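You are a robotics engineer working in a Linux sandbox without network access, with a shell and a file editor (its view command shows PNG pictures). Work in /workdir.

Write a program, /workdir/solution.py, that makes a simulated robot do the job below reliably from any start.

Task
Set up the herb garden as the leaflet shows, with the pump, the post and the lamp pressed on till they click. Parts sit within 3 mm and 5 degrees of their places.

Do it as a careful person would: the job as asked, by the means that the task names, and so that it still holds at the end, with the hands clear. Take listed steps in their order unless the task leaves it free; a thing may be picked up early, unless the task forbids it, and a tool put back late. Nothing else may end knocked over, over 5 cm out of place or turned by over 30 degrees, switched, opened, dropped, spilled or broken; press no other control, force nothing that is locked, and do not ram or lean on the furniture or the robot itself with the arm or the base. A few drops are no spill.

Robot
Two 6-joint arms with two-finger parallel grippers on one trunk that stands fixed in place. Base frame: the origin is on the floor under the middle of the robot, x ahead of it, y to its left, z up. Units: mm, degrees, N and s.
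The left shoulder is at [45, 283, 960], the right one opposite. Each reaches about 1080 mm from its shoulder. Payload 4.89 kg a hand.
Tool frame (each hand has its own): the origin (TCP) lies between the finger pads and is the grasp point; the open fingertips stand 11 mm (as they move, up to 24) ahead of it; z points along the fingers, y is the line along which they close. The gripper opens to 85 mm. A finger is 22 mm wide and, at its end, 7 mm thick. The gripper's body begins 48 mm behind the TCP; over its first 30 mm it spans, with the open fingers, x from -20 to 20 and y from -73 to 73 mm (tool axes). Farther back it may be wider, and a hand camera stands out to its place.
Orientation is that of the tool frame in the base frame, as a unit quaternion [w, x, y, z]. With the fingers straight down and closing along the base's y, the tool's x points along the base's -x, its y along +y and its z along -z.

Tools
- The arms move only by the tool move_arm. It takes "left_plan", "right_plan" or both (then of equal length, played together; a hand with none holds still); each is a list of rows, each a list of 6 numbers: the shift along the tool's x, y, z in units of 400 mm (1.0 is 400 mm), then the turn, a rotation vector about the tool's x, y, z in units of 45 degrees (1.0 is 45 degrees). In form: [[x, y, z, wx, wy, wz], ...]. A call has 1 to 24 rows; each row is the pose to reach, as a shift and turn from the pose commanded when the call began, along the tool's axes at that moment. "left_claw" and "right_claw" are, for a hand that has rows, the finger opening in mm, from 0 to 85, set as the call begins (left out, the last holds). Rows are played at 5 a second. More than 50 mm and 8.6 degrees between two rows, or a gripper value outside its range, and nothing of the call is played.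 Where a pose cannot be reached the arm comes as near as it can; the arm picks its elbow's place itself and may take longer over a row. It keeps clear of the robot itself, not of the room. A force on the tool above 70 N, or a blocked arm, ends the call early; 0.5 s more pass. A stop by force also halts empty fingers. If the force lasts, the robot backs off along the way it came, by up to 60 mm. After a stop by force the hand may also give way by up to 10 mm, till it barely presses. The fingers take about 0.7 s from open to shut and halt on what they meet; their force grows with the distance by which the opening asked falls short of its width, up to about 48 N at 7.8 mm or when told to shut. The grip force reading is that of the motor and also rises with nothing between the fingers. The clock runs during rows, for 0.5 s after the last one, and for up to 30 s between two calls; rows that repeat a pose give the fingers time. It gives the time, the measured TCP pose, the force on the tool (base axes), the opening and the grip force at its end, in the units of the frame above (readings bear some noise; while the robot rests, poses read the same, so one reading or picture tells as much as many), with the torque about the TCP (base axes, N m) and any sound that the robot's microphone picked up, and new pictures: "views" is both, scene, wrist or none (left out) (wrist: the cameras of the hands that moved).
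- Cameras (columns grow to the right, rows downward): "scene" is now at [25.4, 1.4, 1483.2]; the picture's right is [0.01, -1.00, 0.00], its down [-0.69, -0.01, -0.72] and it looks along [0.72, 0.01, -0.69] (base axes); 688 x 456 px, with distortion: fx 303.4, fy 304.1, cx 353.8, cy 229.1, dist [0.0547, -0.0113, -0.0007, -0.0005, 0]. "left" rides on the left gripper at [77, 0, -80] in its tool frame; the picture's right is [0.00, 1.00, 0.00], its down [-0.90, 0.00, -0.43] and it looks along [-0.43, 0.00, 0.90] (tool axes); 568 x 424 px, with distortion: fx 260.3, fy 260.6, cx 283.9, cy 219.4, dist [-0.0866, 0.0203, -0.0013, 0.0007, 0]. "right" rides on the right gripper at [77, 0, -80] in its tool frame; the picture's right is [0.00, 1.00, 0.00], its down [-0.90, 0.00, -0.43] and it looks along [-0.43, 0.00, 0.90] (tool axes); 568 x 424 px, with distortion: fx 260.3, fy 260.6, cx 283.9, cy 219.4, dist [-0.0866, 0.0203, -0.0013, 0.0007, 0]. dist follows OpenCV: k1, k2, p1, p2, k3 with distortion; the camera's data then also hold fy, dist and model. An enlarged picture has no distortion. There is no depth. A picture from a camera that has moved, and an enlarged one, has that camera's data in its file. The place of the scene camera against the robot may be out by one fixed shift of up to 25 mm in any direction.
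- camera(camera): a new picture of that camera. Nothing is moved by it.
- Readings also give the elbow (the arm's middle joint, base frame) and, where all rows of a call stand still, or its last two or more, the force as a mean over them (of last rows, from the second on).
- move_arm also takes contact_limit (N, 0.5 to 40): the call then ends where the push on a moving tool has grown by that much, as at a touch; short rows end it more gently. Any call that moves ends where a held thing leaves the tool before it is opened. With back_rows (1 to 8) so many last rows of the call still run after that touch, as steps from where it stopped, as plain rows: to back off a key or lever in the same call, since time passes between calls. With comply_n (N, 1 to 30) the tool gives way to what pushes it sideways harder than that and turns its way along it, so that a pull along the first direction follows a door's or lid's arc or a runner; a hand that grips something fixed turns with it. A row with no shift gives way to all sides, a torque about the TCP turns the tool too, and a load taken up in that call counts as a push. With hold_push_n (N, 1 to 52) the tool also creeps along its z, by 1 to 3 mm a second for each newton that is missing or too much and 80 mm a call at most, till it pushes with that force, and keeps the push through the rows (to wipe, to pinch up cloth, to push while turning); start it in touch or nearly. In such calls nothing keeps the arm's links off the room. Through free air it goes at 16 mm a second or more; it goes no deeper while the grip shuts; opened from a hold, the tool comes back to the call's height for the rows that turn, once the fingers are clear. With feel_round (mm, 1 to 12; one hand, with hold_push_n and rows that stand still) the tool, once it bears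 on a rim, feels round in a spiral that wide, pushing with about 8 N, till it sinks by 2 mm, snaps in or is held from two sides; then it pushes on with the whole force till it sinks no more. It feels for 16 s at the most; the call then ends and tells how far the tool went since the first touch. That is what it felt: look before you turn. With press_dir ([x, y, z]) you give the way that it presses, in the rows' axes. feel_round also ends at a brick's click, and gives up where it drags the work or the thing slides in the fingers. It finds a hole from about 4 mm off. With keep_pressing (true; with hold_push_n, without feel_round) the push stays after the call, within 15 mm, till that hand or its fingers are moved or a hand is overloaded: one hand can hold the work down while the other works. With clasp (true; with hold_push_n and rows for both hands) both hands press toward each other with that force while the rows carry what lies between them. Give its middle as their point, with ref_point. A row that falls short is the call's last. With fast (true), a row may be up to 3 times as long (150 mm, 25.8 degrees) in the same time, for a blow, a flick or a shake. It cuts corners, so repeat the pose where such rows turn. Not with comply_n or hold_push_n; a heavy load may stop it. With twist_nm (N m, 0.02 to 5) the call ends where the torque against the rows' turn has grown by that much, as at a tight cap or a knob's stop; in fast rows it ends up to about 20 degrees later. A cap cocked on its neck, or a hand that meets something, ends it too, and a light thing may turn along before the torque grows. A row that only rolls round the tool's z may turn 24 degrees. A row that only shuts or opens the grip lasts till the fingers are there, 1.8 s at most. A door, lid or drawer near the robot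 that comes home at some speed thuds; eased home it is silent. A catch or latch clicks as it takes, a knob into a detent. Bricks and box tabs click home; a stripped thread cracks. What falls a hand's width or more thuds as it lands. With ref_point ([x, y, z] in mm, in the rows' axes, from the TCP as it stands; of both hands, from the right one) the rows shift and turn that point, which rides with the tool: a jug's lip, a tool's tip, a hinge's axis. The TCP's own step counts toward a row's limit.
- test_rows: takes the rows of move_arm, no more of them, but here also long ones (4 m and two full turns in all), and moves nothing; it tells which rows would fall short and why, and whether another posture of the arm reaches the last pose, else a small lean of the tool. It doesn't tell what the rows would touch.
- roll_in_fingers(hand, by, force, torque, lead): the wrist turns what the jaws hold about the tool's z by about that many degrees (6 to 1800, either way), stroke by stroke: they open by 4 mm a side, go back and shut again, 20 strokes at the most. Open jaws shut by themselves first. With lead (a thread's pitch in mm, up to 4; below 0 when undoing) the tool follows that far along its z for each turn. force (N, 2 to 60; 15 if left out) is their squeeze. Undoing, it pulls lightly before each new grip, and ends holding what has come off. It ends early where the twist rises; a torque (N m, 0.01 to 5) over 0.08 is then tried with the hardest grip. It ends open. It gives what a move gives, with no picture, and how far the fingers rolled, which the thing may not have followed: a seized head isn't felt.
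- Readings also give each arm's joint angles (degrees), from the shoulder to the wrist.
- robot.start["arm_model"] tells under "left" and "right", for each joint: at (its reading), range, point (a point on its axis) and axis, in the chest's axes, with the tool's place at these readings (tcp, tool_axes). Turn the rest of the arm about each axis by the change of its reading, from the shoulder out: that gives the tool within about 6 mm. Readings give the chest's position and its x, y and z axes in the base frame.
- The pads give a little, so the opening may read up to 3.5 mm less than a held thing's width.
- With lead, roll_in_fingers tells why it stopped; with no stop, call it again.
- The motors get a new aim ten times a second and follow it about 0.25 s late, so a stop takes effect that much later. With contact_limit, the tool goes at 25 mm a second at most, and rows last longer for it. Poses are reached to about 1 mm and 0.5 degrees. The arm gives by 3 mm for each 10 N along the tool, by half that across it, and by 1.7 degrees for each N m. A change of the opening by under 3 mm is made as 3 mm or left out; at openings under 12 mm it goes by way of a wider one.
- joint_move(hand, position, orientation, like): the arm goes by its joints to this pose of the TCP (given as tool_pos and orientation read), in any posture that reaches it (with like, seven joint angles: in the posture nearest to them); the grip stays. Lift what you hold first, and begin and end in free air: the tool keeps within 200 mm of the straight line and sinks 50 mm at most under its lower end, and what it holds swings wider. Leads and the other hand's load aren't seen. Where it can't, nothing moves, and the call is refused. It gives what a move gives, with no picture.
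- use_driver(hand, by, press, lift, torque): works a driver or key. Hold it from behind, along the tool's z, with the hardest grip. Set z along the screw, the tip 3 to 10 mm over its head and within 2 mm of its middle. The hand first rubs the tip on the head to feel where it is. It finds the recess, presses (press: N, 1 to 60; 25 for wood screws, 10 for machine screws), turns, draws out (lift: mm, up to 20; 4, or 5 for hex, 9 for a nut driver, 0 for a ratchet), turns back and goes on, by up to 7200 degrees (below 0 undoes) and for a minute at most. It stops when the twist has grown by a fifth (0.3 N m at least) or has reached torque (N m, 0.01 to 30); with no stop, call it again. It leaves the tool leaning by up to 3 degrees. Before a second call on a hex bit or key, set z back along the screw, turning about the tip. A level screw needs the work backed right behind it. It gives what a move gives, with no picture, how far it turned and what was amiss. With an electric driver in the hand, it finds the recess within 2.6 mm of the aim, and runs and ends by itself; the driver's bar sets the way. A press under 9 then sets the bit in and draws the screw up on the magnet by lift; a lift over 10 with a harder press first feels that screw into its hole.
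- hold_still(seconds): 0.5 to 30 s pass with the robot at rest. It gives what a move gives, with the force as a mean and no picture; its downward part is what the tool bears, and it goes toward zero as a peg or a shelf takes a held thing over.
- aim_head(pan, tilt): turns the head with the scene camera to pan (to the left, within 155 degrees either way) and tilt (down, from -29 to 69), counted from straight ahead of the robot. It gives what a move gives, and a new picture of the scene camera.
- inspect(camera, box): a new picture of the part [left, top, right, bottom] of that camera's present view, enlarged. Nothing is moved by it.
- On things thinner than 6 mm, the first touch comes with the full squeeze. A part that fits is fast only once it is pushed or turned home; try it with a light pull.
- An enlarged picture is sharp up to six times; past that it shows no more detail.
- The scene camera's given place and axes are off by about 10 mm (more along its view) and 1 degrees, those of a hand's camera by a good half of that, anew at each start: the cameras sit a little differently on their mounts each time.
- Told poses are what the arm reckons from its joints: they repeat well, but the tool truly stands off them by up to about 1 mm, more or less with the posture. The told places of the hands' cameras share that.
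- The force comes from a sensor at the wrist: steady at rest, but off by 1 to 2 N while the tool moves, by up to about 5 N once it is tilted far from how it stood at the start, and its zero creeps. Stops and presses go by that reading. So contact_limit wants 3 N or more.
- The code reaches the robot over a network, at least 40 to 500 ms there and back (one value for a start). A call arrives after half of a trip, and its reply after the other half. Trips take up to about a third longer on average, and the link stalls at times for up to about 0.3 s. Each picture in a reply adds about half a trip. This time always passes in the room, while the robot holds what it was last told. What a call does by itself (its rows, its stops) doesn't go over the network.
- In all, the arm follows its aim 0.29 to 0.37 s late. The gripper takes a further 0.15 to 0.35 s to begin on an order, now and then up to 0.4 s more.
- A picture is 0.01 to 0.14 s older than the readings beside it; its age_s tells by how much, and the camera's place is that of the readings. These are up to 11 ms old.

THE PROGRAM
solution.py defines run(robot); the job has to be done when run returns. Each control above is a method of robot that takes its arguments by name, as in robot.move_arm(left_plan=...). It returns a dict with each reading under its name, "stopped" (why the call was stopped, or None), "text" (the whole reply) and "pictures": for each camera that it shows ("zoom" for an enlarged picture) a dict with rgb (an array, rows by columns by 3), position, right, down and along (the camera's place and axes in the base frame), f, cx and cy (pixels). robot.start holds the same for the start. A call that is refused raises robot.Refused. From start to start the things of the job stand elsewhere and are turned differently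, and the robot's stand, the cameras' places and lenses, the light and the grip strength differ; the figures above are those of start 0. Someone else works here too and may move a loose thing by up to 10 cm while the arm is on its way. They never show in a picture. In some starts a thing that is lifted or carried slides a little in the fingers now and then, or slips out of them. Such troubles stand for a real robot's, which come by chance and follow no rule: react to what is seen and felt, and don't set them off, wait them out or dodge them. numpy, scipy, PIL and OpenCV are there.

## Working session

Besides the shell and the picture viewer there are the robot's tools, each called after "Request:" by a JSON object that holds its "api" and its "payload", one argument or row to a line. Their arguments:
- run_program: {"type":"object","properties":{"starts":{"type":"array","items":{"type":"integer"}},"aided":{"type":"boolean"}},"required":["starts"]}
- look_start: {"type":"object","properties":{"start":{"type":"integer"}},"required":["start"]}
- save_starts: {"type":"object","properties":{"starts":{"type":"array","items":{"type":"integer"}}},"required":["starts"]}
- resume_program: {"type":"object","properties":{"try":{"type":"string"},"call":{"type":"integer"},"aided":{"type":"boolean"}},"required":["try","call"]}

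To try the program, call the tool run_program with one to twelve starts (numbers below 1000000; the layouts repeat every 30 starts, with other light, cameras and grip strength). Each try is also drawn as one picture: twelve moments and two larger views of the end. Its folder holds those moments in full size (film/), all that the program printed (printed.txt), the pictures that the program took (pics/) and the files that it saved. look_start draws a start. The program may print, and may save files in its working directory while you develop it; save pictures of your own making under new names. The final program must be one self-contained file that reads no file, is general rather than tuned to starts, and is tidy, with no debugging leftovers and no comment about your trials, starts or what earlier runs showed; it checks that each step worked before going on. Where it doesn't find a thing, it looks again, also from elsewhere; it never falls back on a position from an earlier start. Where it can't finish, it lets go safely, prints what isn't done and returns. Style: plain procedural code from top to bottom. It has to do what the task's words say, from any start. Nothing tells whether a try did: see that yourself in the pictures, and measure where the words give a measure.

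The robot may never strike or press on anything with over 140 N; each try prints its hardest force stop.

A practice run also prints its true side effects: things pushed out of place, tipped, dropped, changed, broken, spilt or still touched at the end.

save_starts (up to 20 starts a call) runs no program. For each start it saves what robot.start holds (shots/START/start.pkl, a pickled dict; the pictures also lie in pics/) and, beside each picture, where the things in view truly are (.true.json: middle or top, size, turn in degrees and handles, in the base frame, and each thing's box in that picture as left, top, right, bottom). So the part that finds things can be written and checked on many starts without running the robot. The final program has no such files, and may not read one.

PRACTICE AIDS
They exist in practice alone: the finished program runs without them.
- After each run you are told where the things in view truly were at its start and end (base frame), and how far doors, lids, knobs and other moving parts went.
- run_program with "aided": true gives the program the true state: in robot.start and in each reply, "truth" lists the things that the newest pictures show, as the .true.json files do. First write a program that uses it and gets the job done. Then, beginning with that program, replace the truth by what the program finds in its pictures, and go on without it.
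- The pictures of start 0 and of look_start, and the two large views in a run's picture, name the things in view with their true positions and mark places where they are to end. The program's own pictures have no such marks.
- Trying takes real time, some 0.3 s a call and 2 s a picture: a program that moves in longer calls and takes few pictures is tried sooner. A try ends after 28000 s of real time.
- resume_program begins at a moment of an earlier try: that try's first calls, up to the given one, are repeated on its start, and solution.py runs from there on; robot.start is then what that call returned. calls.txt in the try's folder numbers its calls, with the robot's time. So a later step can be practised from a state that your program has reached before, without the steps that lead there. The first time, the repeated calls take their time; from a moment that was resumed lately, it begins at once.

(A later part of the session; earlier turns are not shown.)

Request:
{"api": "run_program", "payload": {
  "starts": [1,2,3,4,5,6,7,8,9,10],
  "aided": true
}}

```text
start 1: the program ran to its end; ended at 87 s after 49 calls; force stops 0; side effects: none; picture: runs/015_start1/film.png
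truly, at the start (base frame, mm): garden tank middle [808.0, 33.0, 777.0], turned 14.0 degrees; planting deck middle [701.0, 362.0, 756.0], turned 107.0 degrees; green pod basket middle [675.0, -172.0, 764.0], turned -90.0 degrees; peat plug middle [686.0, -128.0, 762.0], turned 105.0 degrees; pod dome middle [792.0, -172.0, 765.0], turned -90.0 degrees; green pod basket middle [675.0, -280.0, 764.0], turned -90.0 degrees; peat plug middle [613.0, -353.0, 762.0], turned -24.0 degrees; pod dome middle [921.0, -227.0, 747.0], turned 131.0 degrees; green pod basket middle [675.0, -334.0, 764.0], turned -90.0 degrees; peat plug middle [730.0, -280.0, 767.0], turned -90.0 degrees; pod dome middle [603.0, -189.0, 747.0], turned -81.0 degrees; yellow pod basket middle [675.0, -226.0, 764.0], turned -90.0 degrees; peat plug middle [730.0, -334.0, 767.0], turned -90.0 degrees; pod dome middle [792.0, -334.0, 765.0], turned -90.0 degrees; yellow pod basket middle [644.0, -434.0, 759.0], turned 61.0 degrees; peat plug middle [730.0, -388.0, 767.0], turned -90.0 degrees
truly, at the end (base frame, mm): garden tank middle [808.0, 33.0, 777.0], turned 14.0 degrees; planting deck middle [701.0, 362.0, 756.0], turned 107.0 degrees; green pod basket middle [675.0, -172.0, 764.0], turned -90.0 degrees; peat plug middle [686.0, -128.0, 762.0], turned 105.0 degrees; pod dome middle [792.0, -172.0, 765.0], turned -90.0 degrees; green pod basket middle [675.0, -280.0, 764.0], turned -90.0 degrees; peat plug middle [613.0, -353.0, 762.0], turned -24.0 degrees; green pod basket middle [675.0, -334.0, 764.0], turned -90.0 degrees; peat plug middle [730.0, -280.0, 767.0], turned -90.0 degrees; pod dome middle [603.0, -189.0, 747.0], turned -81.0 degrees; yellow pod basket middle [675.0, -226.0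, 764.0], turned -90.0 degrees; filler stopper middle [860.0, -172.0, 750.0], turned -90.0 degrees; lamp hood middle [881.0, 426.0, 756.0], turned -93.0 degrees

start 2: the program ran to its end; ended at 72 s after 46 calls; force stops 0; side effects: none; picture: runs/015_start2/film.png
truly, at the start (base frame, mm): garden tank middle [770.0, 14.0, 777.0], turned 8.0 degrees; planting deck middle [708.0, 363.0, 756.0], turned -90.0 degrees; green pod basket middle [633.0, -145.0, 759.0], turned 68.0 degrees; peat plug middle [753.0, -126.0, 762.0], turned -2.0 degrees; pod dome middle [792.0, -172.0, 765.0], turned -90.0 degrees; green pod basket middle [675.0, -280.0, 764.0], turned -90.0 degrees; peat plug middle [730.0, -226.0, 767.0], turned -90.0 degrees; pod dome middle [792.0, -226.0, 765.0], turned -90.0 degrees; green pod basket middle [608.0, -371.0, 759.0], turned 18.0 degrees; peat plug middle [730.0, -280.0, 767.0], turned -90.0 degrees; pod dome middle [792.0, -280.0, 765.0], turned -90.0 degrees; yellow pod basket middle [624.0, -217.0, 759.0], turned 125.0 degrees; peat plug middle [952.0, -245.0, 762.0], turned 42.0 degrees; pod dome middle [792.0, -334.0, 765.0], turned -90.0 degrees; yellow pod basket middle [661.0, -451.0, 759.0], turned 121.0 degrees; peat plug middle [730.0, -388.0, 767.0], turned -90.0 degrees
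truly, at the end (base frame, mm): garden tank middle [770.0, 14.0, 777.0], turned 8.0 degrees; planting deck middle [708.0, 363.0, 756.0], turned -90.0 degrees; green pod basket middle [633.0, -145.0, 759.0], turned 68.0 degrees; peat plug middle [753.0, -126.0, 762.0], turned -2.0 degrees; pod dome middle [792.0, -172.0, 765.0], turned -90.0 degrees; green pod basket middle [675.0, -280.0, 764.0], turned -90.0 degrees; peat plug middle [730.0, -226.0, 767.0], turned -90.0 degrees; pod dome middle [792.0, -226.0, 765.0], turned -90.0 degrees; green pod basket middle [608.0, -371.0, 759.0], turned 18.0 degrees; peat plug middle [730.0, -280.0, 767.0], turned -90.0 degrees; yellow pod basket middle [624.0, -217.0, 759.0], turned 125.0 degrees; filler stopper middle [930.0, -135.0, 744.0], turned 84.0 degrees; lamp hood middle [888.0, 335.0, 747.0], turned 95.0 degrees

start 3: the program ran to its end; ended at 72 s after 46 calls; force stops 0; side effects: none; picture: runs/015_start3/film.png
truly, at the start (base frame, mm): garden tank middle [723.0, 79.0, 777.0], turned -175.0 degrees; planting deck middle [689.0, 404.0, 756.0], turned -88.0 degrees; green pod basket middle [799.0, -421.0, 759.0], turned 120.0 degrees; peat plug middle [627.0, -117.0, 762.0], turned 73.0 degrees; pod dome middle [743.0, -123.0, 765.0], turned -176.0 degrees; green pod basket middle [624.0, -268.0, 759.0], turned 65.0 degrees; peat plug middle [628.0, -316.0, 762.0], turned -176.0 degrees; pod dome middle [853.0, -158.0, 765.0], turned -3.0 degrees; green pod basket middle [675.0, -284.0, 764.0], turned -90.0 degrees; peat plug middle [612.0, -209.0, 762.0], turned -43.0 degrees; pod dome middle [930.0, -162.0, 747.0], turned 70.0 degrees; yellow pod basket middle [675.0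, -176.0, 764.0], turned -90.0 degrees; peat plug middle [730.0, -284.0, 767.0], turned -90.0 degrees; pod dome middle [792.0, -284.0, 765.0], turned -90.0 degrees; yellow pod basket middle [675.0, -338.0, 764.0], turned -90.0 degrees; peat plug middle [730.0, -338.0, 767.0], turned -90.0 degrees
truly, at the end (base frame, mm): garden tank middle [723.0, 79.0, 777.0], turned -175.0 degrees; planting deck middle [689.0, 404.0, 756.0], turned -88.0 degrees; peat plug middle [627.0, -117.0, 762.0], turned 73.0 degrees; pod dome middle [743.0, -123.0, 765.0], turned -176.0 degrees; green pod basket middle [624.0, -268.0, 759.0], turned 65.0 degrees; peat plug middle [628.0, -316.0, 762.0], turned -176.0 degrees; pod dome middle [853.0, -158.0, 765.0], turned -3.0 degrees; green pod basket middle [675.0, -284.0, 764.0], turned -90.0 degrees; peat plug middle [612.0, -209.0, 762.0], turned -43.0 degrees; yellow pod basket middle [675.0, -176.0, 764.0], turned -90.0 degrees; peat plug middle [730.0, -284.0, 767.0], turned -90.0 degrees; yellow pod basket middle [675.0, -338.0, 764.0], turned -90.0 degrees; filler stopper middle [940.0, -97.0, 744.0], turned 65.0 degrees; lamp hood middle [878.0, 383.0, 746.0], turned 91.0 degrees; top bedroom chest drawer middle [250.0, -721.0, 1037.0], slid to 0.0 (shut 0.0, open 313.0)
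truly, parts that move: top bedroom chest drawer slides from 0 (shut) to 313 (open) mm: 0 at the start, 0 to 0 on the way, 0 at the end

start 4: the program ran to its end; ended at 81 s after 49 calls; force stops 0; side effects: none; picture: runs/015_start4/film.png
truly, at the start (base frame, mm): garden tank middle [791.0, -6.0, 777.0], turned -178.0 degrees; planting deck middle [723.0, 266.0, 756.0], turned -76.0 degrees; green pod basket middle [660.0, -177.0, 759.0], turned -36.0 degrees; peat plug middle [730.0, -222.0, 767.0], turned -90.0 degrees; pod dome middle [792.0, -222.0, 765.0], turned -90.0 degrees; green pod basket middle [608.0, -318.0, 759.0], turned -120.0 degrees; peat plug middle [730.0, -276.0, 767.0], turned -90.0 degrees; pod dome middle [792.0, -276.0, 765.0], turned -90.0 degrees; green pod basket middle [675.0, -384.0, 764.0], turned -90.0 degrees; peat plug middle [730.0, -330.0, 767.0], turned -90.0 degrees; pod dome middle [670.0, -297.0, 765.0], turned 171.0 degrees; yellow pod basket middle [617.0, -377.0, 759.0], turned 176.0 degrees; peat plug middle [608.0, -261.0, 762.0], turned 10.0 degrees; pod dome middle [746.0, -411.0, 765.0], turned 179.0 degrees; yellow pod basket middle [675.0, -438.0, 764.0], turned -90.0 degrees; peat plug middle [687.0, -488.0, 762.0], turned 146.0 degrees
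truly, at the end (base frame, mm): garden tank middle [791.0, -6.0, 777.0], turned -178.0 degrees; planting deck middle [723.0, 266.0, 756.0], turned -76.0 degrees; green pod basket middle [660.0, -177.0, 759.0], turned -36.0 degrees; peat plug middle [730.0, -222.0, 767.0], turned -90.0 degrees; pod dome middle [792.0, -222.0, 765.0], turned -90.0 degrees; green pod basket middle [608.0, -318.0, 759.0], turned -120.0 degrees; peat plug middle [730.0, -276.0, 767.0], turned -90.0 degrees; pod dome middle [792.0, -276.0, 765.0], turned -90.0 degrees; green pod basket middle [675.0, -384.0, 764.0], turned -90.0 degrees; peat plug middle [730.0, -330.0, 767.0], turned -90.0 degrees; pod dome middle [670.0, -297.0, 765.0], turned 171.0 degrees; yellow pod basket middle [617.0, -377.0, 759.0], turned 176.0 degrees; peat plug middle [608.0, -261.0, 762.0], turned 10.0 degrees; lamp hood middle [873.0, 303.0, 756.0], turned -76.0 degrees

start 5: the program ran to its end; ended at 76 s after 47 calls; force stops 0; side effects: none; picture: runs/015_start5/film.png
truly, at the start (base frame, mm): garden tank middle [827.0, 8.0, 777.0], turned 7.0 degrees; planting deck middle [674.0, 349.0, 756.0], turned -90.0 degrees; green pod basket middle [675.0, -172.0, 764.0], turned -90.0 degrees; peat plug middle [671.0, -125.0, 762.0], turned -57.0 degrees; pod dome middle [792.0, -172.0, 765.0], turned -90.0 degrees; green pod basket middle [610.0, -191.0, 759.0], turned 118.0 degrees; peat plug middle [730.0, -226.0, 767.0], turned -90.0 degrees; pod dome middle [957.0, -240.0, 747.0], turned -72.0 degrees; green pod basket middle [613.0, -298.0, 759.0], turned -55.0 degrees; peat plug middle [730.0, -280.0, 767.0], turned -90.0 degrees; pod dome middle [792.0, -280.0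, 765.0], turned -90.0 degrees; yellow pod basket middle [603.0, -360.0, 759.0], turned -48.0 degrees; peat plug middle [675.0, -334.0, 767.0], turned 96.0 degrees; pod dome middle [726.0, -362.0, 765.0], turned -85.0 degrees; yellow pod basket middle [701.0, -434.0, 759.0], turned -72.0 degrees; peat plug middle [642.0, -438.0, 762.0], turned -157.0 degrees
truly, at the end (base frame, mm): garden tank middle [827.0, 8.0, 777.0], turned 7.0 degrees; planting deck middle [674.0, 349.0, 756.0], turned -90.0 degrees; pod dome middle [792.0, -172.0, 765.0], turned -90.0 degrees; filler stopper middle [860.0, -172.0, 750.0], turned -90.0 degrees; lamp hood middle [881.0, 360.0, 747.0], turned 116.0 degrees

start 6: the program ran to its end; ended at 75 s after 47 calls; force stops 0; side effects: none; picture: runs/015_start6/film.png
truly, at the start (base frame, mm): garden tank middle [769.0, 29.0, 777.0], turned -82.0 degrees; planting deck middle [692.0, 396.0, 756.0], turned -92.0 degrees; green pod basket middle [611.0, -204.0, 743.0], turned 67.0 degrees; peat plug middle [730.0, -172.0, 767.0], turned -90.0 degrees; pod dome middle [830.0, -155.0, 765.0], turned -90.0 degrees; green pod basket middle [675.0, -280.0, 764.0], turned -90.0 degrees; peat plug middle [604.0, -235.0, 762.0], turned -69.0 degrees; pod dome middle [609.0, -295.0, 747.0], turned 115.0 degrees; green pod basket middle [675.0, -334.0, 764.0], turned -90.0 degrees; peat plug middle [932.0, -221.0, 762.0], turned 44.0 degrees; pod dome middle [741.0, -246.0, 765.0], turned 77.0 degrees; yellow pod basket middle [675.0, -226.0, 764.0], turned -90.0 degrees; peat plug middle [607.0, -363.0, 762.0], turned -120.0 degrees; pod dome middle [792.0, -334.0, 765.0], turned -90.0 degrees; yellow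 pod basket middle [706.0, -438.0, 759.0], turned -145.0 degrees; peat plug middle [626.0, -423.0, 762.0], turned -90.0 degrees
truly, at the end (base frame, mm): garden tank middle [769.0, 29.0, 777.0], turned -82.0 degrees; planting deck middle [692.0, 396.0, 756.0], turned -92.0 degrees; green pod basket middle [611.0, -204.0, 743.0], turned 67.0 degrees; peat plug middle [730.0, -172.0, 767.0], turned -90.0 degrees; pod dome middle [830.0, -155.0, 765.0], turned -90.0 degrees; filler stopper middle [928.0, -166.0, 744.0], turned -117.0 degrees; lamp hood middle [854.0, 414.0, 748.0], turned 78.0 degrees

start 7: the program ran to its end; ended at 79 s after 46 calls; force stops 0; side effects: none; picture: runs/015_start7/film.png
truly, at the start (base frame, mm): garden tank middle [764.0, 62.0, 777.0], turned 21.0 degrees; planting deck middle [729.0, 396.0, 756.0], turned -81.0 degrees; green pod basket middle [675.0, -122.0, 764.0], turned -90.0 degrees; peat plug middle [730.0, -122.0, 767.0], turned -90.0 degrees; pod dome middle [792.0, -122.0, 765.0], turned -90.0 degrees; green pod basket middle [607.0, -185.0, 759.0], turned -16.0 degrees; peat plug middle [730.0, -176.0, 767.0], turned -90.0 degrees; pod dome middle [792.0, -176.0, 765.0], turned -90.0 degrees; green pod basket middle [604.0, -248.0, 759.0], turned 66.0 degrees; peat plug middle [730.0, -230.0, 767.0], turned -90.0 degrees; pod dome middle [873.0, -168.0, 765.0], turned 124.0 degrees; yellow pod basket middle [941.0, -143.0, 759.0], turned -161.0 degrees; peat plug middle [730.0, -284.0, 767.0], turned -90.0 degrees; pod dome middle [603.0, -315.0, 747.0], turned -36.0 degrees; yellow pod basket middle [675.0, -338.0, 764.0], turned -90.0 degrees; peat plug middle [663.0, -387.0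, 762.0], turned 99.0 degrees
truly, at the end (base frame, mm): garden tank middle [764.0, 62.0, 777.0], turned 21.0 degrees; planting deck middle [729.0, 396.0, 756.0], turned -81.0 degrees; green pod basket middle [675.0, -122.0, 764.0], turned -90.0 degrees; peat plug middle [730.0, -122.0, 767.0], turned -90.0 degrees; pod dome middle [792.0, -122.0, 765.0], turned -90.0 degrees; green pod basket middle [607.0, -185.0, 759.0], turned -16.0 degrees; peat plug middle [730.0, -176.0, 767.0], turned -90.0 degrees; pod dome middle [792.0, -176.0, 765.0], turned -90.0 degrees; pod dome middle [873.0, -168.0, 765.0], turned 124.0 degrees; yellow pod basket middle [941.0, -143.0, 759.0], turned -161.0 degrees; filler stopper middle [968.0, -78.0, 744.0], turned 118.0 degrees; lamp hood middle [899.0, 394.0, 756.0], turned -96.0 degrees; top bedroom chest drawer middle [250.0, -721.0, 1037.0], slid to 0.0 (shut 0.0, open 313.0)
truly, parts that move: top bedroom chest drawer slides from 0 (shut) to 313 (open) mm: 0 at the start, 0 to 0 on the way, 0 at the end

start 8: the program ran to its end; ended at 82 s after 49 calls; force stops 0; side effects: none; picture: runs/015_start8/film.png
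truly, at the start (base frame, mm): garden tank middle [840.0, 2.0, 777.0], turned 0.0 degrees; planting deck middle [745.0, 330.0, 756.0], turned -99.0 degrees; green pod basket middle [725.0, -222.0, 764.0], turned -90.0 degrees; peat plug middle [703.0, -149.0, 762.0], turned 161.0 degrees; pod dome middle [842.0, -222.0, 765.0], turned -90.0 degrees; green pod basket middle [725.0, -330.0, 764.0], turned -90.0 degrees; peat plug middle [676.0, -414.0, 762.0], turned -127.0 degrees; pod dome middle [842.0, -276.0, 765.0], turned -90.0 degrees; green pod basket middle [725.0, -384.0, 764.0], turned -90.0 degrees; peat plug middle [780.0, -330.0, 767.0], turned -90.0 degrees; pod dome middle [783.0, -390.0, 765.0], turned -74.0 degrees; yellow pod basket middle [655.0, -250.0, 759.0], turned -132.0 degrees; peat plug middle [662.0, -321.0, 762.0], turned 67.0 degrees; pod dome middle [986.0, -296.0, 747.0], turned 136.0 degrees; yellow pod basket middle [718.0, -487.0, 759.0], turned 155.0 degrees; peat plug middle [891.0, -484.0, 762.0], turned -51.0 degrees
truly, at the end (base frame, mm): garden tank middle [840.0, 2.0, 777.0], turned 0.0 degrees; planting deck middle [745.0, 330.0, 756.0], turned -99.0 degrees; pod dome middle [842.0, -222.0, 765.0], turned -90.0 degrees; pod dome middle [842.0, -276.0, 765.0], turned -90.0 degrees; filler stopper middle [910.0, -222.0, 750.0], turned -90.0 degrees; lamp hood middle [935.0, 298.0, 745.0], turned 82.0 degrees

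start 9: the program ran to its end; ended at 96 s after 47 calls; force stops 0; side effects: none; picture: runs/015_start9/film.png
truly, at the start (base frame, mm): garden tank middle [718.0, 32.0, 777.0], turned 127.0 degrees; planting deck middle [729.0, 380.0, 756.0], turned -85.0 degrees; green pod basket middle [675.0, -172.0, 764.0], turned -90.0 degrees; peat plug middle [730.0, -172.0, 767.0], turned -90.0 degrees; pod dome middle [868.0, -417.0, 765.0], turned 139.0 degrees; green pod basket middle [675.0, -280.0, 764.0], turned -90.0 degrees; peat plug middle [730.0, -226.0, 767.0], turned -90.0 degrees; pod dome middle [792.0, -226.0, 765.0], turned -90.0 degrees; green pod basket middle [611.0, -303.0, 759.0], turned -22.0 degrees; peat plug middle [628.0, -220.0, 762.0], turned 100.0 degrees; pod dome middle [922.0, -191.0, 747.0], turned -153.0 degrees; yellow pod basket middle [675.0, -226.0, 764.0], turned -90.0 degrees; peat plug middle [730.0, -334.0, 767.0], turned -90.0 degrees; pod dome middle [792.0, -334.0, 765.0], turned -90.0 degrees; yellow pod basket middle [675.0, -388.0, 764.0], turned -90.0 degrees; peat plug middle [748.0, -438.0, 762.0], turned -9.0 degrees
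truly, at the end (base frame, mm): garden tank middle [718.0, 32.0, 777.0], turned 127.0 degrees; planting deck middle [729.0, 380.0, 756.0], turned -85.0 degrees; green pod basket middle [675.0, -172.0, 764.0], turned -90.0 degrees; peat plug middle [730.0, -172.0, 767.0], turned -90.0 degrees; lamp hood middle [933.0, 425.0, 743.0], turned -85.0 degrees

start 10: the program ran to its end; ended at 83 s after 48 calls; force stops 0; side effects: none; picture: runs/015_start10/film.png
truly, at the start (base frame, mm): garden tank middle [903.0, 104.0, 777.0], turned 18.0 degrees; planting deck middle [753.0, 435.0, 756.0], turned -93.0 degrees; green pod basket middle [725.0, -122.0, 764.0], turned -90.0 degrees; peat plug middle [780.0, -122.0, 767.0], turned -90.0 degrees; pod dome middle [842.0, -122.0, 765.0], turned -90.0 degrees; green pod basket middle [958.0, -161.0, 759.0], turned 99.0 degrees; peat plug middle [683.0, -156.0, 762.0], turned 84.0 degrees; pod dome middle [730.0, -214.0, 765.0], turned -74.0 degrees; green pod basket middle [725.0, -284.0, 764.0], turned -90.0 degrees; peat plug middle [780.0, -176.0, 767.0], turned -161.0 degrees; pod dome middle [842.0, -230.0, 765.0], turned -90.0 degrees; yellow pod basket middle [669.0, -264.0, 759.0], turned -173.0 degrees; peat plug middle [780.0, -284.0, 767.0], turned -90.0 degrees; pod dome middle [900.0, -173.0, 765.0], turned -90.0 degrees; yellow pod basket middle [725.0, -338.0, 764.0], turned -90.0 degrees; peat plug middle [675.0, -378.0, 762.0], turned 127.0 degrees
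truly, at the end (base frame, mm): garden tank middle [903.0, 104.0, 777.0], turned 18.0 degrees; planting deck middle [753.0, 435.0, 756.0], turned -93.0 degrees; green pod basket middle [725.0, -122.0, 764.0], turned -90.0 degrees; peat plug middle [780.0, -122.0, 767.0], turned -90.0 degrees; pod dome middle [842.0, -122.0, 765.0], turned -90.0 degrees; green pod basket middle [958.0, -161.0, 759.0], turned 99.0 degrees; peat plug middle [683.0, -156.0, 762.0], turned 84.0 degrees; pod dome middle [730.0, -214.0, 765.0], turned -74.0 degrees; peat plug middle [780.0, -176.0, 767.0], turned -161.0 degrees; pod dome middle [842.0, -230.0, 765.0], turned -90.0 degrees; yellow pod basket middle [669.0, -264.0, 759.0], turned -173.0 degrees; pod dome middle [900.0, -173.0, 765.0], turned -90.0 degrees; filler stopper middle [1003.0, -109.0, 744.0], turned -10.0 degrees; water pump middle [997.0, -256.0, 747.0], turned 2.0 degrees; lamp hood middle [948.0, 429.0, 752.0], turned -62.0 degrees; top bedroom chest drawer middle [300.0, -721.0, 1037.0], slid to 0.0 (shut 0.0, open 313.0)
truly, parts that move: top bedroom chest drawer slides from 0 (shut) to 313 (open) mm: 0 at the start, 0 to 0 on the way, 0 at the end
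```

Request:
{"api": "run_program", "payload": {
  "starts": [11,12,13,14,15,16,17,18,19,20],
  "aided": true
}}

```text
start 11: the program ran to its end; ended at 89 s after 48 calls; force stops 0; side effects: none; picture: runs/016_start11/film.png
truly, at the start (base frame, mm): garden tank middle [844.0, 24.0, 777.0], turned 169.0 degrees; planting deck middle [685.0, 389.0, 756.0], turned -89.0 degrees; green pod basket middle [675.0, -172.0, 764.0], turned -90.0 degrees; peat plug middle [730.0, -172.0, 767.0], turned -90.0 degrees; pod dome middle [792.0, -172.0, 765.0], turned -90.0 degrees; green pod basket middle [675.0, -280.0, 764.0], turned -90.0 degrees; peat plug middle [730.0, -226.0, 767.0], turned -90.0 degrees; pod dome middle [792.0, -226.0, 765.0], turned -90.0 degrees; green pod basket middle [605.0, -267.0, 759.0], turned -41.0 degrees; peat plug middle [730.0, -280.0, 767.0], turned -90.0 degrees; pod dome middle [792.0, -280.0, 765.0], turned -90.0 degrees; yellow pod basket middle [913.0, -215.0, 759.0], turned 58.0 degrees; peat plug middle [613.0, -337.0, 762.0], turned -150.0 degrees; pod dome middle [792.0, -334.0, 765.0], turned -90.0 degrees; yellow pod basket middle [685.0, -450.0, 759.0], turned -178.0 degrees; peat plug middle [730.0, -388.0, 767.0], turned -90.0 degrees
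truly, at the end (base frame, mm): garden tank middle [844.0, 24.0, 777.0], turned 169.0 degrees; planting deck middle [685.0, 389.0, 756.0], turned -89.0 degrees; green pod basket middle [675.0, -172.0, 764.0], turned -90.0 degrees; peat plug middle [730.0, -172.0, 767.0], turned -90.0 degrees; pod dome middle [792.0, -172.0, 765.0], turned -90.0 degrees; green pod basket middle [675.0, -280.0, 764.0], turned -90.0 degrees; peat plug middle [730.0, -226.0, 767.0], turned -90.0 degrees; pod dome middle [792.0, -226.0, 765.0], turned -90.0 degrees; green pod basket middle [605.0, -267.0, 759.0], turned -41.0 degrees; peat plug middle [730.0, -280.0, 767.0], turned -90.0 degrees; pod dome middle [792.0, -280.0, 765.0], turned -90.0 degrees; yellow pod basket middle [913.0, -215.0, 759.0], turned 58.0 degrees; filler stopper middle [936.0, -120.0, 744.0], turned 123.0 degrees; water pump middle [925.0, -341.0, 747.0], turned 114.0 degrees; lamp hood middle [915.0, 356.0, 743.0], turned -89.0 degrees

start 12: the program ran to its end; ended at 92 s after 47 calls; force stops 0; side effects: none; picture: runs/016_start12/film.png
truly, at the start (base frame, mm): garden tank middle [815.0, 73.0, 777.0], turned 8.0 degrees; planting deck middle [739.0, 432.0, 756.0], turned -84.0 degrees; green pod basket middle [725.0, -122.0, 764.0], turned -90.0 degrees; peat plug middle [941.0, -388.0, 762.0], turned 138.0 degrees; pod dome middle [842.0, -122.0, 765.0], turned -90.0 degrees; green pod basket middle [653.0, -211.0, 759.0], turned 174.0 degrees; peat plug middle [975.0, -192.0, 762.0], turned 4.0 degrees; pod dome middle [842.0, -176.0, 765.0], turned -90.0 degrees; green pod basket middle [725.0, -284.0, 764.0], turned -90.0 degrees; peat plug middle [661.0, -305.0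, 762.0], turned 146.0 degrees; pod dome middle [842.0, -230.0, 765.0], turned -90.0 degrees; yellow pod basket middle [657.0, -156.0, 759.0], turned 173.0 degrees; peat plug middle [780.0, -284.0, 767.0], turned -90.0 degrees; pod dome middle [842.0, -284.0, 765.0], turned -90.0 degrees; yellow pod basket middle [682.0, -362.0, 759.0], turned 98.0 degrees; peat plug middle [780.0, -338.0, 767.0], turned -90.0 degrees
truly, at the end (base frame, mm): garden tank middle [815.0, 73.0, 777.0], turned 8.0 degrees; planting deck middle [739.0, 432.0, 756.0], turned -84.0 degrees; green pod basket middle [725.0, -122.0, 764.0], turned -90.0 degrees; pod dome middle [842.0, -122.0, 765.0], turned -90.0 degrees; green pod basket middle [653.0, -211.0, 759.0], turned 174.0 degrees; peat plug middle [975.0, -192.0, 762.0], turned 4.0 degrees; pod dome middle [842.0, -176.0, 765.0], turned -90.0 degrees; pod dome middle [842.0, -230.0, 765.0], turned -90.0 degrees; yellow pod basket middle [657.0, -156.0, 759.0], turned 173.0 degrees; filler stopper middle [1033.0, -104.0, 744.0], turned 131.0 degrees; water pump middle [1008.0, -280.0, 747.0], turned -113.0 degrees; lamp post middle [910.0, -230.0, 835.0], turned -90.0 degrees; lamp hood middle [931.0, 489.0, 745.0], turned 92.0 degrees; top bedroom chest drawer middle [300.0, -721.0, 1037.0], slid to 0.0 (shut 0.0, open 313.0)
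truly, parts that move: top bedroom chest drawer slides from 0 (shut) to 313 (open) mm: 0 at the start, 0 to 0 on the way, 0 at the end

start 13: the program ran to its end; ended at 78 s after 48 calls; force stops 0; side effects: none; picture: runs/016_start13/film.png
truly, at the start (base frame, mm): garden tank middle [742.0, -24.0, 777.0], turned 87.0 degrees; planting deck middle [685.0, 295.0, 756.0], turned -91.0 degrees; green pod basket middle [675.0, -222.0, 764.0], turned -90.0 degrees; peat plug middle [796.0, -490.0, 762.0], turned -178.0 degrees; pod dome middle [792.0, -222.0, 765.0], turned -90.0 degrees; green pod basket middle [675.0, -330.0, 764.0], turned -90.0 degrees; peat plug middle [964.0, -294.0, 762.0], turned -87.0 degrees; pod dome middle [862.0, -287.0, 765.0], turned 91.0 degrees; green pod basket middle [675.0, -384.0, 764.0], turned -90.0 degrees; peat plug middle [730.0, -330.0, 767.0], turned -90.0 degrees; pod dome middle [792.0, -330.0, 765.0], turned -90.0 degrees; yellow pod basket middle [621.0, -239.0, 759.0], turned -61.0 degrees; peat plug middle [952.0, -236.0, 762.0], turned -75.0 degrees; pod dome middle [816.0, -411.0, 765.0], turned -31.0 degrees; yellow pod basket middle [695.0, -488.0, 759.0], turned -7.0 degrees; peat plug middle [628.0, -481.0, 762.0], turned 125.0 degrees
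truly, at the end (base frame, mm): garden tank middle [742.0, -24.0, 777.0], turned 87.0 degrees; planting deck middle [685.0, 295.0, 756.0], turned -91.0 degrees; green pod basket middle [675.0, -222.0, 764.0], turned -90.0 degrees; pod dome middle [792.0, -222.0, 765.0], turned -90.0 degrees; green pod basket middle [675.0, -330.0, 764.0], turned -90.0 degrees; peat plug middle [730.0, -330.0, 767.0], turned -90.0 degrees; yellow pod basket middle [621.0, -239.0, 759.0], turned -61.0 degrees; filler stopper middle [938.0, -172.0, 744.0], turned -61.0 degrees; lamp hood middle [887.0, 262.0, 747.0], turned 104.0 degrees

start 14: the program ran to its end; ended at 92 s after 47 calls; force stops 0; side effects: none; picture: runs/016_start14/film.png
truly, at the start (base frame, mm): garden tank middle [812.0, 54.0, 777.0], turned -177.0 degrees; planting deck middle [742.0, 307.0, 756.0], turned -84.0 degrees; green pod basket middle [677.0, -140.0, 759.0], turned 67.0 degrees; peat plug middle [780.0, -172.0, 767.0], turned -90.0 degrees; pod dome middle [842.0, -172.0, 765.0], turned -90.0 degrees; green pod basket middle [725.0, -280.0, 764.0], turned -90.0 degrees; peat plug middle [665.0, -283.0, 762.0], turned 53.0 degrees; pod dome middle [842.0, -226.0, 765.0], turned -90.0 degrees; green pod basket middle [725.0, -334.0, 764.0], turned -90.0 degrees; peat plug middle [780.0, -280.0, 767.0], turned -90.0 degrees; pod dome middle [842.0, -280.0, 765.0], turned -90.0 degrees; yellow pod basket middle [670.0, -201.0, 759.0], turned 136.0 degrees; peat plug middle [965.0, -242.0, 762.0], turned 108.0 degrees; pod dome middle [667.0, -346.0, 747.0], turned 101.0 degrees; yellow pod basket middle [711.0, -434.0, 759.0], turned 82.0 degrees; peat plug middle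 [780.0, -388.0, 767.0], turned -90.0 degrees
truly, at the end (base frame, mm): garden tank middle [812.0, 54.0, 777.0], turned -177.0 degrees; planting deck middle [742.0, 307.0, 756.0], turned -84.0 degrees; green pod basket middle [677.0, -140.0, 759.0], turned 67.0 degrees; peat plug middle [780.0, -172.0, 767.0], turned -90.0 degrees; pod dome middle [842.0, -172.0, 765.0], turned -90.0 degrees; peat plug middle [665.0, -283.0, 762.0], turned 53.0 degrees; pod dome middle [842.0, -226.0, 765.0], turned -90.0 degrees; yellow pod basket middle [670.0, -201.0, 759.0], turned 136.0 degrees; peat plug middle [965.0, -242.0, 762.0], turned 108.0 degrees; filler stopper middle [1004.0, -134.0, 744.0], turned -153.0 degrees; lamp hood middle [975.0, 402.0, 747.0], turned -20.0 degrees

start 15: the program ran to its end; ended at 98 s after 48 calls; force stops 0; side effects: none; picture: runs/016_start15/film.png
truly, at the start (base frame, mm): garden tank middle [829.0, 80.0, 777.0], turned -94.0 degrees; planting deck middle [762.0, 396.0, 756.0], turned -86.0 degrees; green pod basket middle [676.0, -106.0, 759.0], turned -102.0 degrees; peat plug middle [780.0, -122.0, 767.0], turned -90.0 degrees; pod dome middle [842.0, -122.0, 765.0], turned -90.0 degrees; green pod basket middle [725.0, -230.0, 764.0], turned -90.0 degrees; peat plug middle [780.0, -176.0, 767.0], turned -90.0 degrees; pod dome middle [842.0, -176.0, 765.0], turned -90.0 degrees; green pod basket middle [658.0, -311.0, 759.0], turned -163.0 degrees; peat plug middle [683.0, -160.0, 762.0], turned 95.0 degrees; pod dome middle [842.0, -230.0, 765.0], turned -90.0 degrees; yellow pod basket middle [664.0, -242.0, 759.0], turned -31.0 degrees; peat plug middle [982.0, -183.0, 762.0], turned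 -174.0 degrees; pod dome middle [842.0, -284.0, 765.0], turned -90.0 degrees; yellow pod basket middle [725.0, -338.0, 764.0], turned -90.0 degrees; peat plug middle [675.0, -385.0, 762.0], turned 67.0 degrees
truly, at the end (base frame, mm): garden tank middle [829.0, 80.0, 777.0], turned -94.0 degrees; planting deck middle [762.0, 396.0, 756.0], turned -86.0 degrees; green pod basket middle [676.0, -106.0, 759.0], turned -102.0 degrees; peat plug middle [780.0, -122.0, 767.0], turned -90.0 degrees; pod dome middle [842.0, -122.0, 765.0], turned -90.0 degrees; green pod basket middle [725.0, -230.0, 764.0], turned -90.0 degrees; peat plug middle [780.0, -176.0, 767.0], turned -90.0 degrees; pod dome middle [842.0, -176.0, 765.0], turned -90.0 degrees; green pod basket middle [658.0, -311.0, 759.0], turned -163.0 degrees; peat plug middle [683.0, -160.0, 762.0], turned 95.0 degrees; pod dome middle [842.0, -230.0, 765.0], turned -90.0 degrees; yellow pod basket middle [664.0, -242.0, 759.0], turned -31.0 degrees; pod dome middle [842.0, -284.0, 765.0], turned -90.0 degrees; yellow pod basket middle [725.0, -338.0, 764.0], turned -90.0 degrees; peat plug middle [675.0, -385.0, 762.0], turned 67.0 degrees; pod dome middle [781.0, -357.0, 765.0], turned -178.0 degrees

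start 16: the program ran to its end; ended at 78 s after 48 calls; force stops 0; side effects: none; picture: runs/016_start16/film.png
truly, at the start (base frame, mm): garden tank middle [896.0, 86.0, 777.0], turned -23.0 degrees; planting deck middle [760.0, 419.0, 756.0], turned -81.0 degrees; green pod basket middle [680.0, -102.0, 759.0], turned 143.0 degrees; peat plug middle [780.0, -122.0, 767.0], turned -90.0 degrees; pod dome middle [842.0, -122.0, 765.0], turned -90.0 degrees; green pod basket middle [725.0, -230.0, 764.0], turned -90.0 degrees; peat plug middle [780.0, -176.0, 767.0], turned -90.0 degrees; pod dome middle [842.0, -176.0, 765.0], turned -90.0 degrees; green pod basket middle [660.0, -241.0, 759.0], turned 63.0 degrees; peat plug middle [780.0, -230.0, 767.0], turned -90.0 degrees; pod dome middle [918.0, -176.0, 765.0], turned -161.0 degrees; yellow pod basket middle [725.0, -176.0, 764.0], turned -90.0 degrees; peat plug middle [650.0, -291.0, 762.0], turned 44.0 degrees; pod dome middle [842.0, -284.0, 765.0], turned -90.0 degrees; yellow pod basket middle [678.0, -345.0, 759.0], turned -55.0 degrees; peat plug middle [810.0, -387.0, 762.0], turned 177.0 degrees
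truly, at the end (base frame, mm): garden tank middle [896.0, 86.0, 777.0], turned -23.0 degrees; planting deck middle [760.0, 419.0, 756.0], turned -81.0 degrees; green pod basket middle [680.0, -102.0, 759.0], turned 143.0 degrees; peat plug middle [780.0, -122.0, 767.0], turned -90.0 degrees; pod dome middle [842.0, -122.0, 765.0], turned -90.0 degrees; green pod basket middle [725.0, -230.0, 764.0], turned -90.0 degrees; peat plug middle [780.0, -176.0, 767.0], turned -90.0 degrees; pod dome middle [842.0, -176.0, 765.0], turned -90.0 degrees; green pod basket middle [660.0, -241.0, 759.0], turned 63.0 degrees; peat plug middle [780.0, -230.0, 767.0], turned -90.0 degrees; pod dome middle [918.0, -176.0, 765.0], turned -161.0 degrees; yellow pod basket middle [725.0, -176.0, 764.0], turned -90.0 degrees; peat plug middle [650.0, -291.0, 762.0], turned 44.0 degrees; filler stopper middle [977.0, -83.0, 744.0], turned 115.0 degrees; lamp post middle [910.0, -230.0, 835.0], turned -90.0 degrees; lamp hood middle [940.0, 423.0, 754.0], turned -99.0 degrees
truly, parts that move: top bedroom chest drawer slides from 0 (shut) to 313 (open) mm: 0 at the start, 0 to 0 on the way, 0 at the end

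start 17: the program ran to its end; ended at 74 s after 49 calls; force stops 0; side effects: none; picture: runs/016_start17/film.png
truly, at the start (base frame, mm): garden tank middle [807.0, 37.0, 777.0], turned 163.0 degrees; planting deck middle [719.0, 356.0, 756.0], turned -93.0 degrees; green pod basket middle [627.0, -130.0, 759.0], turned -122.0 degrees; peat plug middle [730.0, -172.0, 767.0], turned -90.0 degrees; pod dome middle [792.0, -172.0, 765.0], turned -90.0 degrees; green pod basket middle [675.0, -280.0, 764.0], turned -90.0 degrees; peat plug middle [610.0, -204.0, 762.0], turned 65.0 degrees; pod dome middle [792.0, -226.0, 765.0], turned -90.0 degrees; green pod basket middle [675.0, -334.0, 764.0], turned -90.0 degrees; peat plug middle [730.0, -280.0, 767.0], turned -90.0 degrees; pod dome middle [606.0, -269.0, 747.0], turned 97.0 degrees; yellow pod basket middle [675.0, -226.0, 764.0], turned -90.0 degrees; peat plug middle [609.0, -344.0, 762.0], turned -57.0 degrees; pod dome middle [727.0, -227.0, 765.0], turned 96.0 degrees; yellow pod basket middle [675.0, -388.0, 764.0], turned -90.0 degrees; peat plug middle [730.0, -388.0, 767.0], turned -90.0 degrees
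truly, at the end (base frame, mm): garden tank middle [807.0, 37.0, 777.0], turned 163.0 degrees; planting deck middle [719.0, 356.0, 756.0], turned -93.0 degrees; green pod basket middle [627.0, -130.0, 759.0], turned -122.0 degrees; peat plug middle [730.0, -172.0, 767.0], turned -90.0 degrees; pod dome middle [792.0, -172.0, 765.0], turned -90.0 degrees; green pod basket middle [675.0, -280.0, 764.0], turned -90.0 degrees; peat plug middle [610.0, -204.0, 762.0], turned 65.0 degrees; pod dome middle [792.0, -226.0, 765.0], turned -90.0 degrees; peat plug middle [730.0, -280.0, 767.0], turned -90.0 degrees; pod dome middle [606.0, -269.0, 747.0], turned 97.0 degrees; yellow pod basket middle [675.0, -226.0, 764.0], turned -90.0 degrees; pod dome middle [727.0, -227.0, 765.0], turned 96.0 degrees; filler stopper middle [948.0, -137.0, 744.0], turned 31.0 degrees; water pump middle [926.0, -264.0, 747.0], turned 81.0 degrees; lamp hood middle [935.0, 338.0, 748.0], turned -176.0 degrees

start 18: the program ran to its end; ended at 97 s after 51 calls; force stops 0; side effects: none; picture: runs/016_start18/film.png
truly, at the start (base frame, mm): garden tank middle [825.0, 93.0, 777.0], turned 35.0 degrees; planting deck middle [736.0, 431.0, 756.0], turned -89.0 degrees; green pod basket middle [675.0, -122.0, 764.0], turned -90.0 degrees; peat plug middle [746.0, -78.0, 762.0], turned 77.0 degrees; pod dome middle [792.0, -122.0, 765.0], turned -90.0 degrees; green pod basket middle [608.0, -244.0, 759.0], turned 24.0 degrees; peat plug middle [931.0, -190.0, 762.0], turned -15.0 degrees; pod dome middle [792.0, -176.0, 765.0], turned -90.0 degrees; green pod basket middle [675.0, -284.0, 764.0], turned -90.0 degrees; peat plug middle [730.0, -230.0, 767.0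], turned -90.0 degrees; pod dome middle [728.0, -151.0, 765.0], turned -6.0 degrees; yellow pod basket middle [675.0, -176.0, 764.0], turned -90.0 degrees; peat plug middle [730.0, -284.0, 767.0], turned -90.0 degrees; pod dome middle [606.0, -156.0, 747.0], turned -52.0 degrees; yellow pod basket middle [675.0, -338.0, 764.0], turned -90.0 degrees; peat plug middle [882.0, -379.0, 762.0], turned 70.0 degrees
truly, at the end (base frame, mm): garden tank middle [825.0, 93.0, 777.0], turned 35.0 degrees; planting deck middle [736.0, 431.0, 756.0], turned -89.0 degrees; green pod basket middle [675.0, -122.0, 764.0], turned -90.0 degrees; peat plug middle [746.0, -78.0, 762.0], turned 77.0 degrees; pod dome middle [792.0, -122.0, 765.0], turned -90.0 degrees; green pod basket middle [608.0, -244.0, 759.0], turned 24.0 degrees; peat plug middle [931.0, -190.0, 762.0], turned -15.0 degrees; pod dome middle [792.0, -176.0, 765.0], turned -90.0 degrees; green pod basket middle [675.0, -284.0, 764.0], turned -90.0 degrees; peat plug middle [730.0, -230.0, 767.0], turned -90.0 degrees; pod dome middle [728.0, -151.0, 765.0], turned -6.0 degrees; yellow pod basket middle [675.0, -176.0, 764.0], turned -90.0 degrees; peat plug middle [730.0, -284.0, 767.0], turned -90.0 degrees; pod dome middle [606.0, -156.0, 747.0], turned -52.0 degrees; yellow pod basket middle [675.0, -338.0, 764.0], turned -90.0 degrees; pod dome middle [734.0, -443.0, 747.0], turned 105.0 degrees

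start 19: the program ran to its end; ended at 86 s after 50 calls; force stops 0; side effects: none; picture: runs/016_start19/film.png
truly, at the start (base frame, mm): garden tank middle [827.0, 100.0, 777.0], turned 17.0 degrees; planting deck middle [738.0, 446.0, 756.0], turned -95.0 degrees; green pod basket middle [634.0, -105.0, 759.0], turned -40.0 degrees; peat plug middle [750.0, -122.0, 767.0], turned -90.0 degrees; pod dome middle [861.0, -123.0, 765.0], turned -179.0 degrees; green pod basket middle [695.0, -230.0, 764.0], turned -90.0 degrees; peat plug middle [750.0, -176.0, 767.0], turned -90.0 degrees; pod dome middle [958.0, -145.0, 747.0], turned -131.0 degrees; green pod basket middle [695.0, -284.0, 764.0], turned -90.0 degrees; peat plug middle [628.0, -317.0, 762.0], turned -78.0 degrees; pod dome middle [602.0, -185.0, 747.0], turned 135.0 degrees; yellow pod basket middle [695.0, -176.0, 764.0], turned -90.0 degrees; peat plug middle [750.0, -284.0, 767.0], turned -90.0 degrees; pod dome middle [809.0, -229.0, 765.0], turned 123.0 degrees; yellow pod basket middle [679.0, -385.0, 759.0], turned 96.0 degrees; peat plug middle [794.0, -76.0, 762.0], turned -55.0 degrees
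truly, at the end (base frame, mm): garden tank middle [827.0, 100.0, 777.0], turned 17.0 degrees; planting deck middle [738.0, 446.0, 756.0], turned -95.0 degrees; green pod basket middle [634.0, -105.0, 759.0], turned -40.0 degrees; peat plug middle [750.0, -122.0, 767.0], turned -90.0 degrees; pod dome middle [861.0, -123.0, 765.0], turned -179.0 degrees; green pod basket middle [695.0, -230.0, 764.0], turned -90.0 degrees; peat plug middle [750.0, -176.0, 767.0], turned -90.0 degrees; pod dome middle [958.0, -145.0, 747.0], turned -131.0 degrees; green pod basket middle [695.0, -284.0, 764.0], turned -90.0 degrees; peat plug middle [628.0, -317.0, 762.0], turned -78.0 degrees; pod dome middle [602.0, -185.0, 747.0], turned 135.0 degrees; yellow pod basket middle [695.0, -176.0, 764.0], turned -90.0 degrees; peat plug middle [750.0, -284.0, 767.0], turned -90.0 degrees; pod dome middle [809.0, -229.0, 765.0], turned 123.0 degrees; yellow pod basket middle [679.0, -385.0, 759.0], turned 96.0 degrees; peat plug middle [794.0, -76.0, 762.0], turned -55.0 degrees

start 20: the program ran to its end; ended at 79 s after 46 calls; force stops 0; side effects: none; picture: runs/016_start20/film.png
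truly, at the start (base frame, mm): garden tank middle [831.0, -9.0, 777.0], turned -177.0 degrees; planting deck middle [721.0, 341.0, 756.0], turned -90.0 degrees; green pod basket middle [675.0, -172.0, 764.0], turned -90.0 degrees; peat plug middle [730.0, -172.0, 767.0], turned -90.0 degrees; pod dome middle [792.0, -172.0, 765.0], turned -90.0 degrees; green pod basket middle [675.0, -280.0, 764.0], turned -90.0 degrees; peat plug middle [730.0, -226.0, 767.0], turned -90.0 degrees; pod dome middle [847.0, -230.0, 765.0], turned -95.0 degrees; green pod basket middle [675.0, -334.0, 764.0], turned -90.0 degrees; peat plug middle [730.0, -280.0, 767.0], turned -90.0 degrees; pod dome middle [979.0, -241.0, 747.0], turned 176.0 degrees; yellow pod basket middle [606.0, -365.0, 759.0], turned -81.0 degrees; peat plug middle [606.0, -222.0, 762.0], turned -17.0 degrees; pod dome middle [792.0, -334.0, 765.0], turned -90.0 degrees; yellow pod basket middle [706.0, -434.0, 759.0], turned -98.0 degrees; peat plug middle [730.0, -388.0, 767.0], turned -90.0 degrees
truly, at the end (base frame, mm): garden tank middle [831.0, -9.0, 777.0], turned -177.0 degrees; planting deck middle [721.0, 341.0, 756.0], turned -90.0 degrees; green pod basket middle [675.0, -172.0, 764.0], turned -90.0 degrees; peat plug middle [730.0, -172.0, 767.0], turned -90.0 degrees; pod dome middle [792.0, -172.0, 765.0], turned -90.0 degrees; green pod basket middle [675.0, -280.0, 764.0], turned -90.0 degrees; peat plug middle [730.0, -226.0, 767.0], turned -90.0 degrees; pod dome middle [847.0, -230.0, 765.0], turned -95.0 degrees; green pod basket middle [675.0, -334.0, 764.0], turned -90.0 degrees; peat plug middle [730.0, -280.0, 767.0], turned -90.0 degrees; yellow pod basket middle [606.0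, -365.0, 759.0], turned -81.0 degrees; peat plug middle [606.0, -222.0, 762.0], turned -17.0 degrees; filler stopper middle [955.0, -144.0, 744.0], turned 102.0 degrees; lamp hood middle [918.0, 298.0, 752.0], turned -92.0 degrees
```

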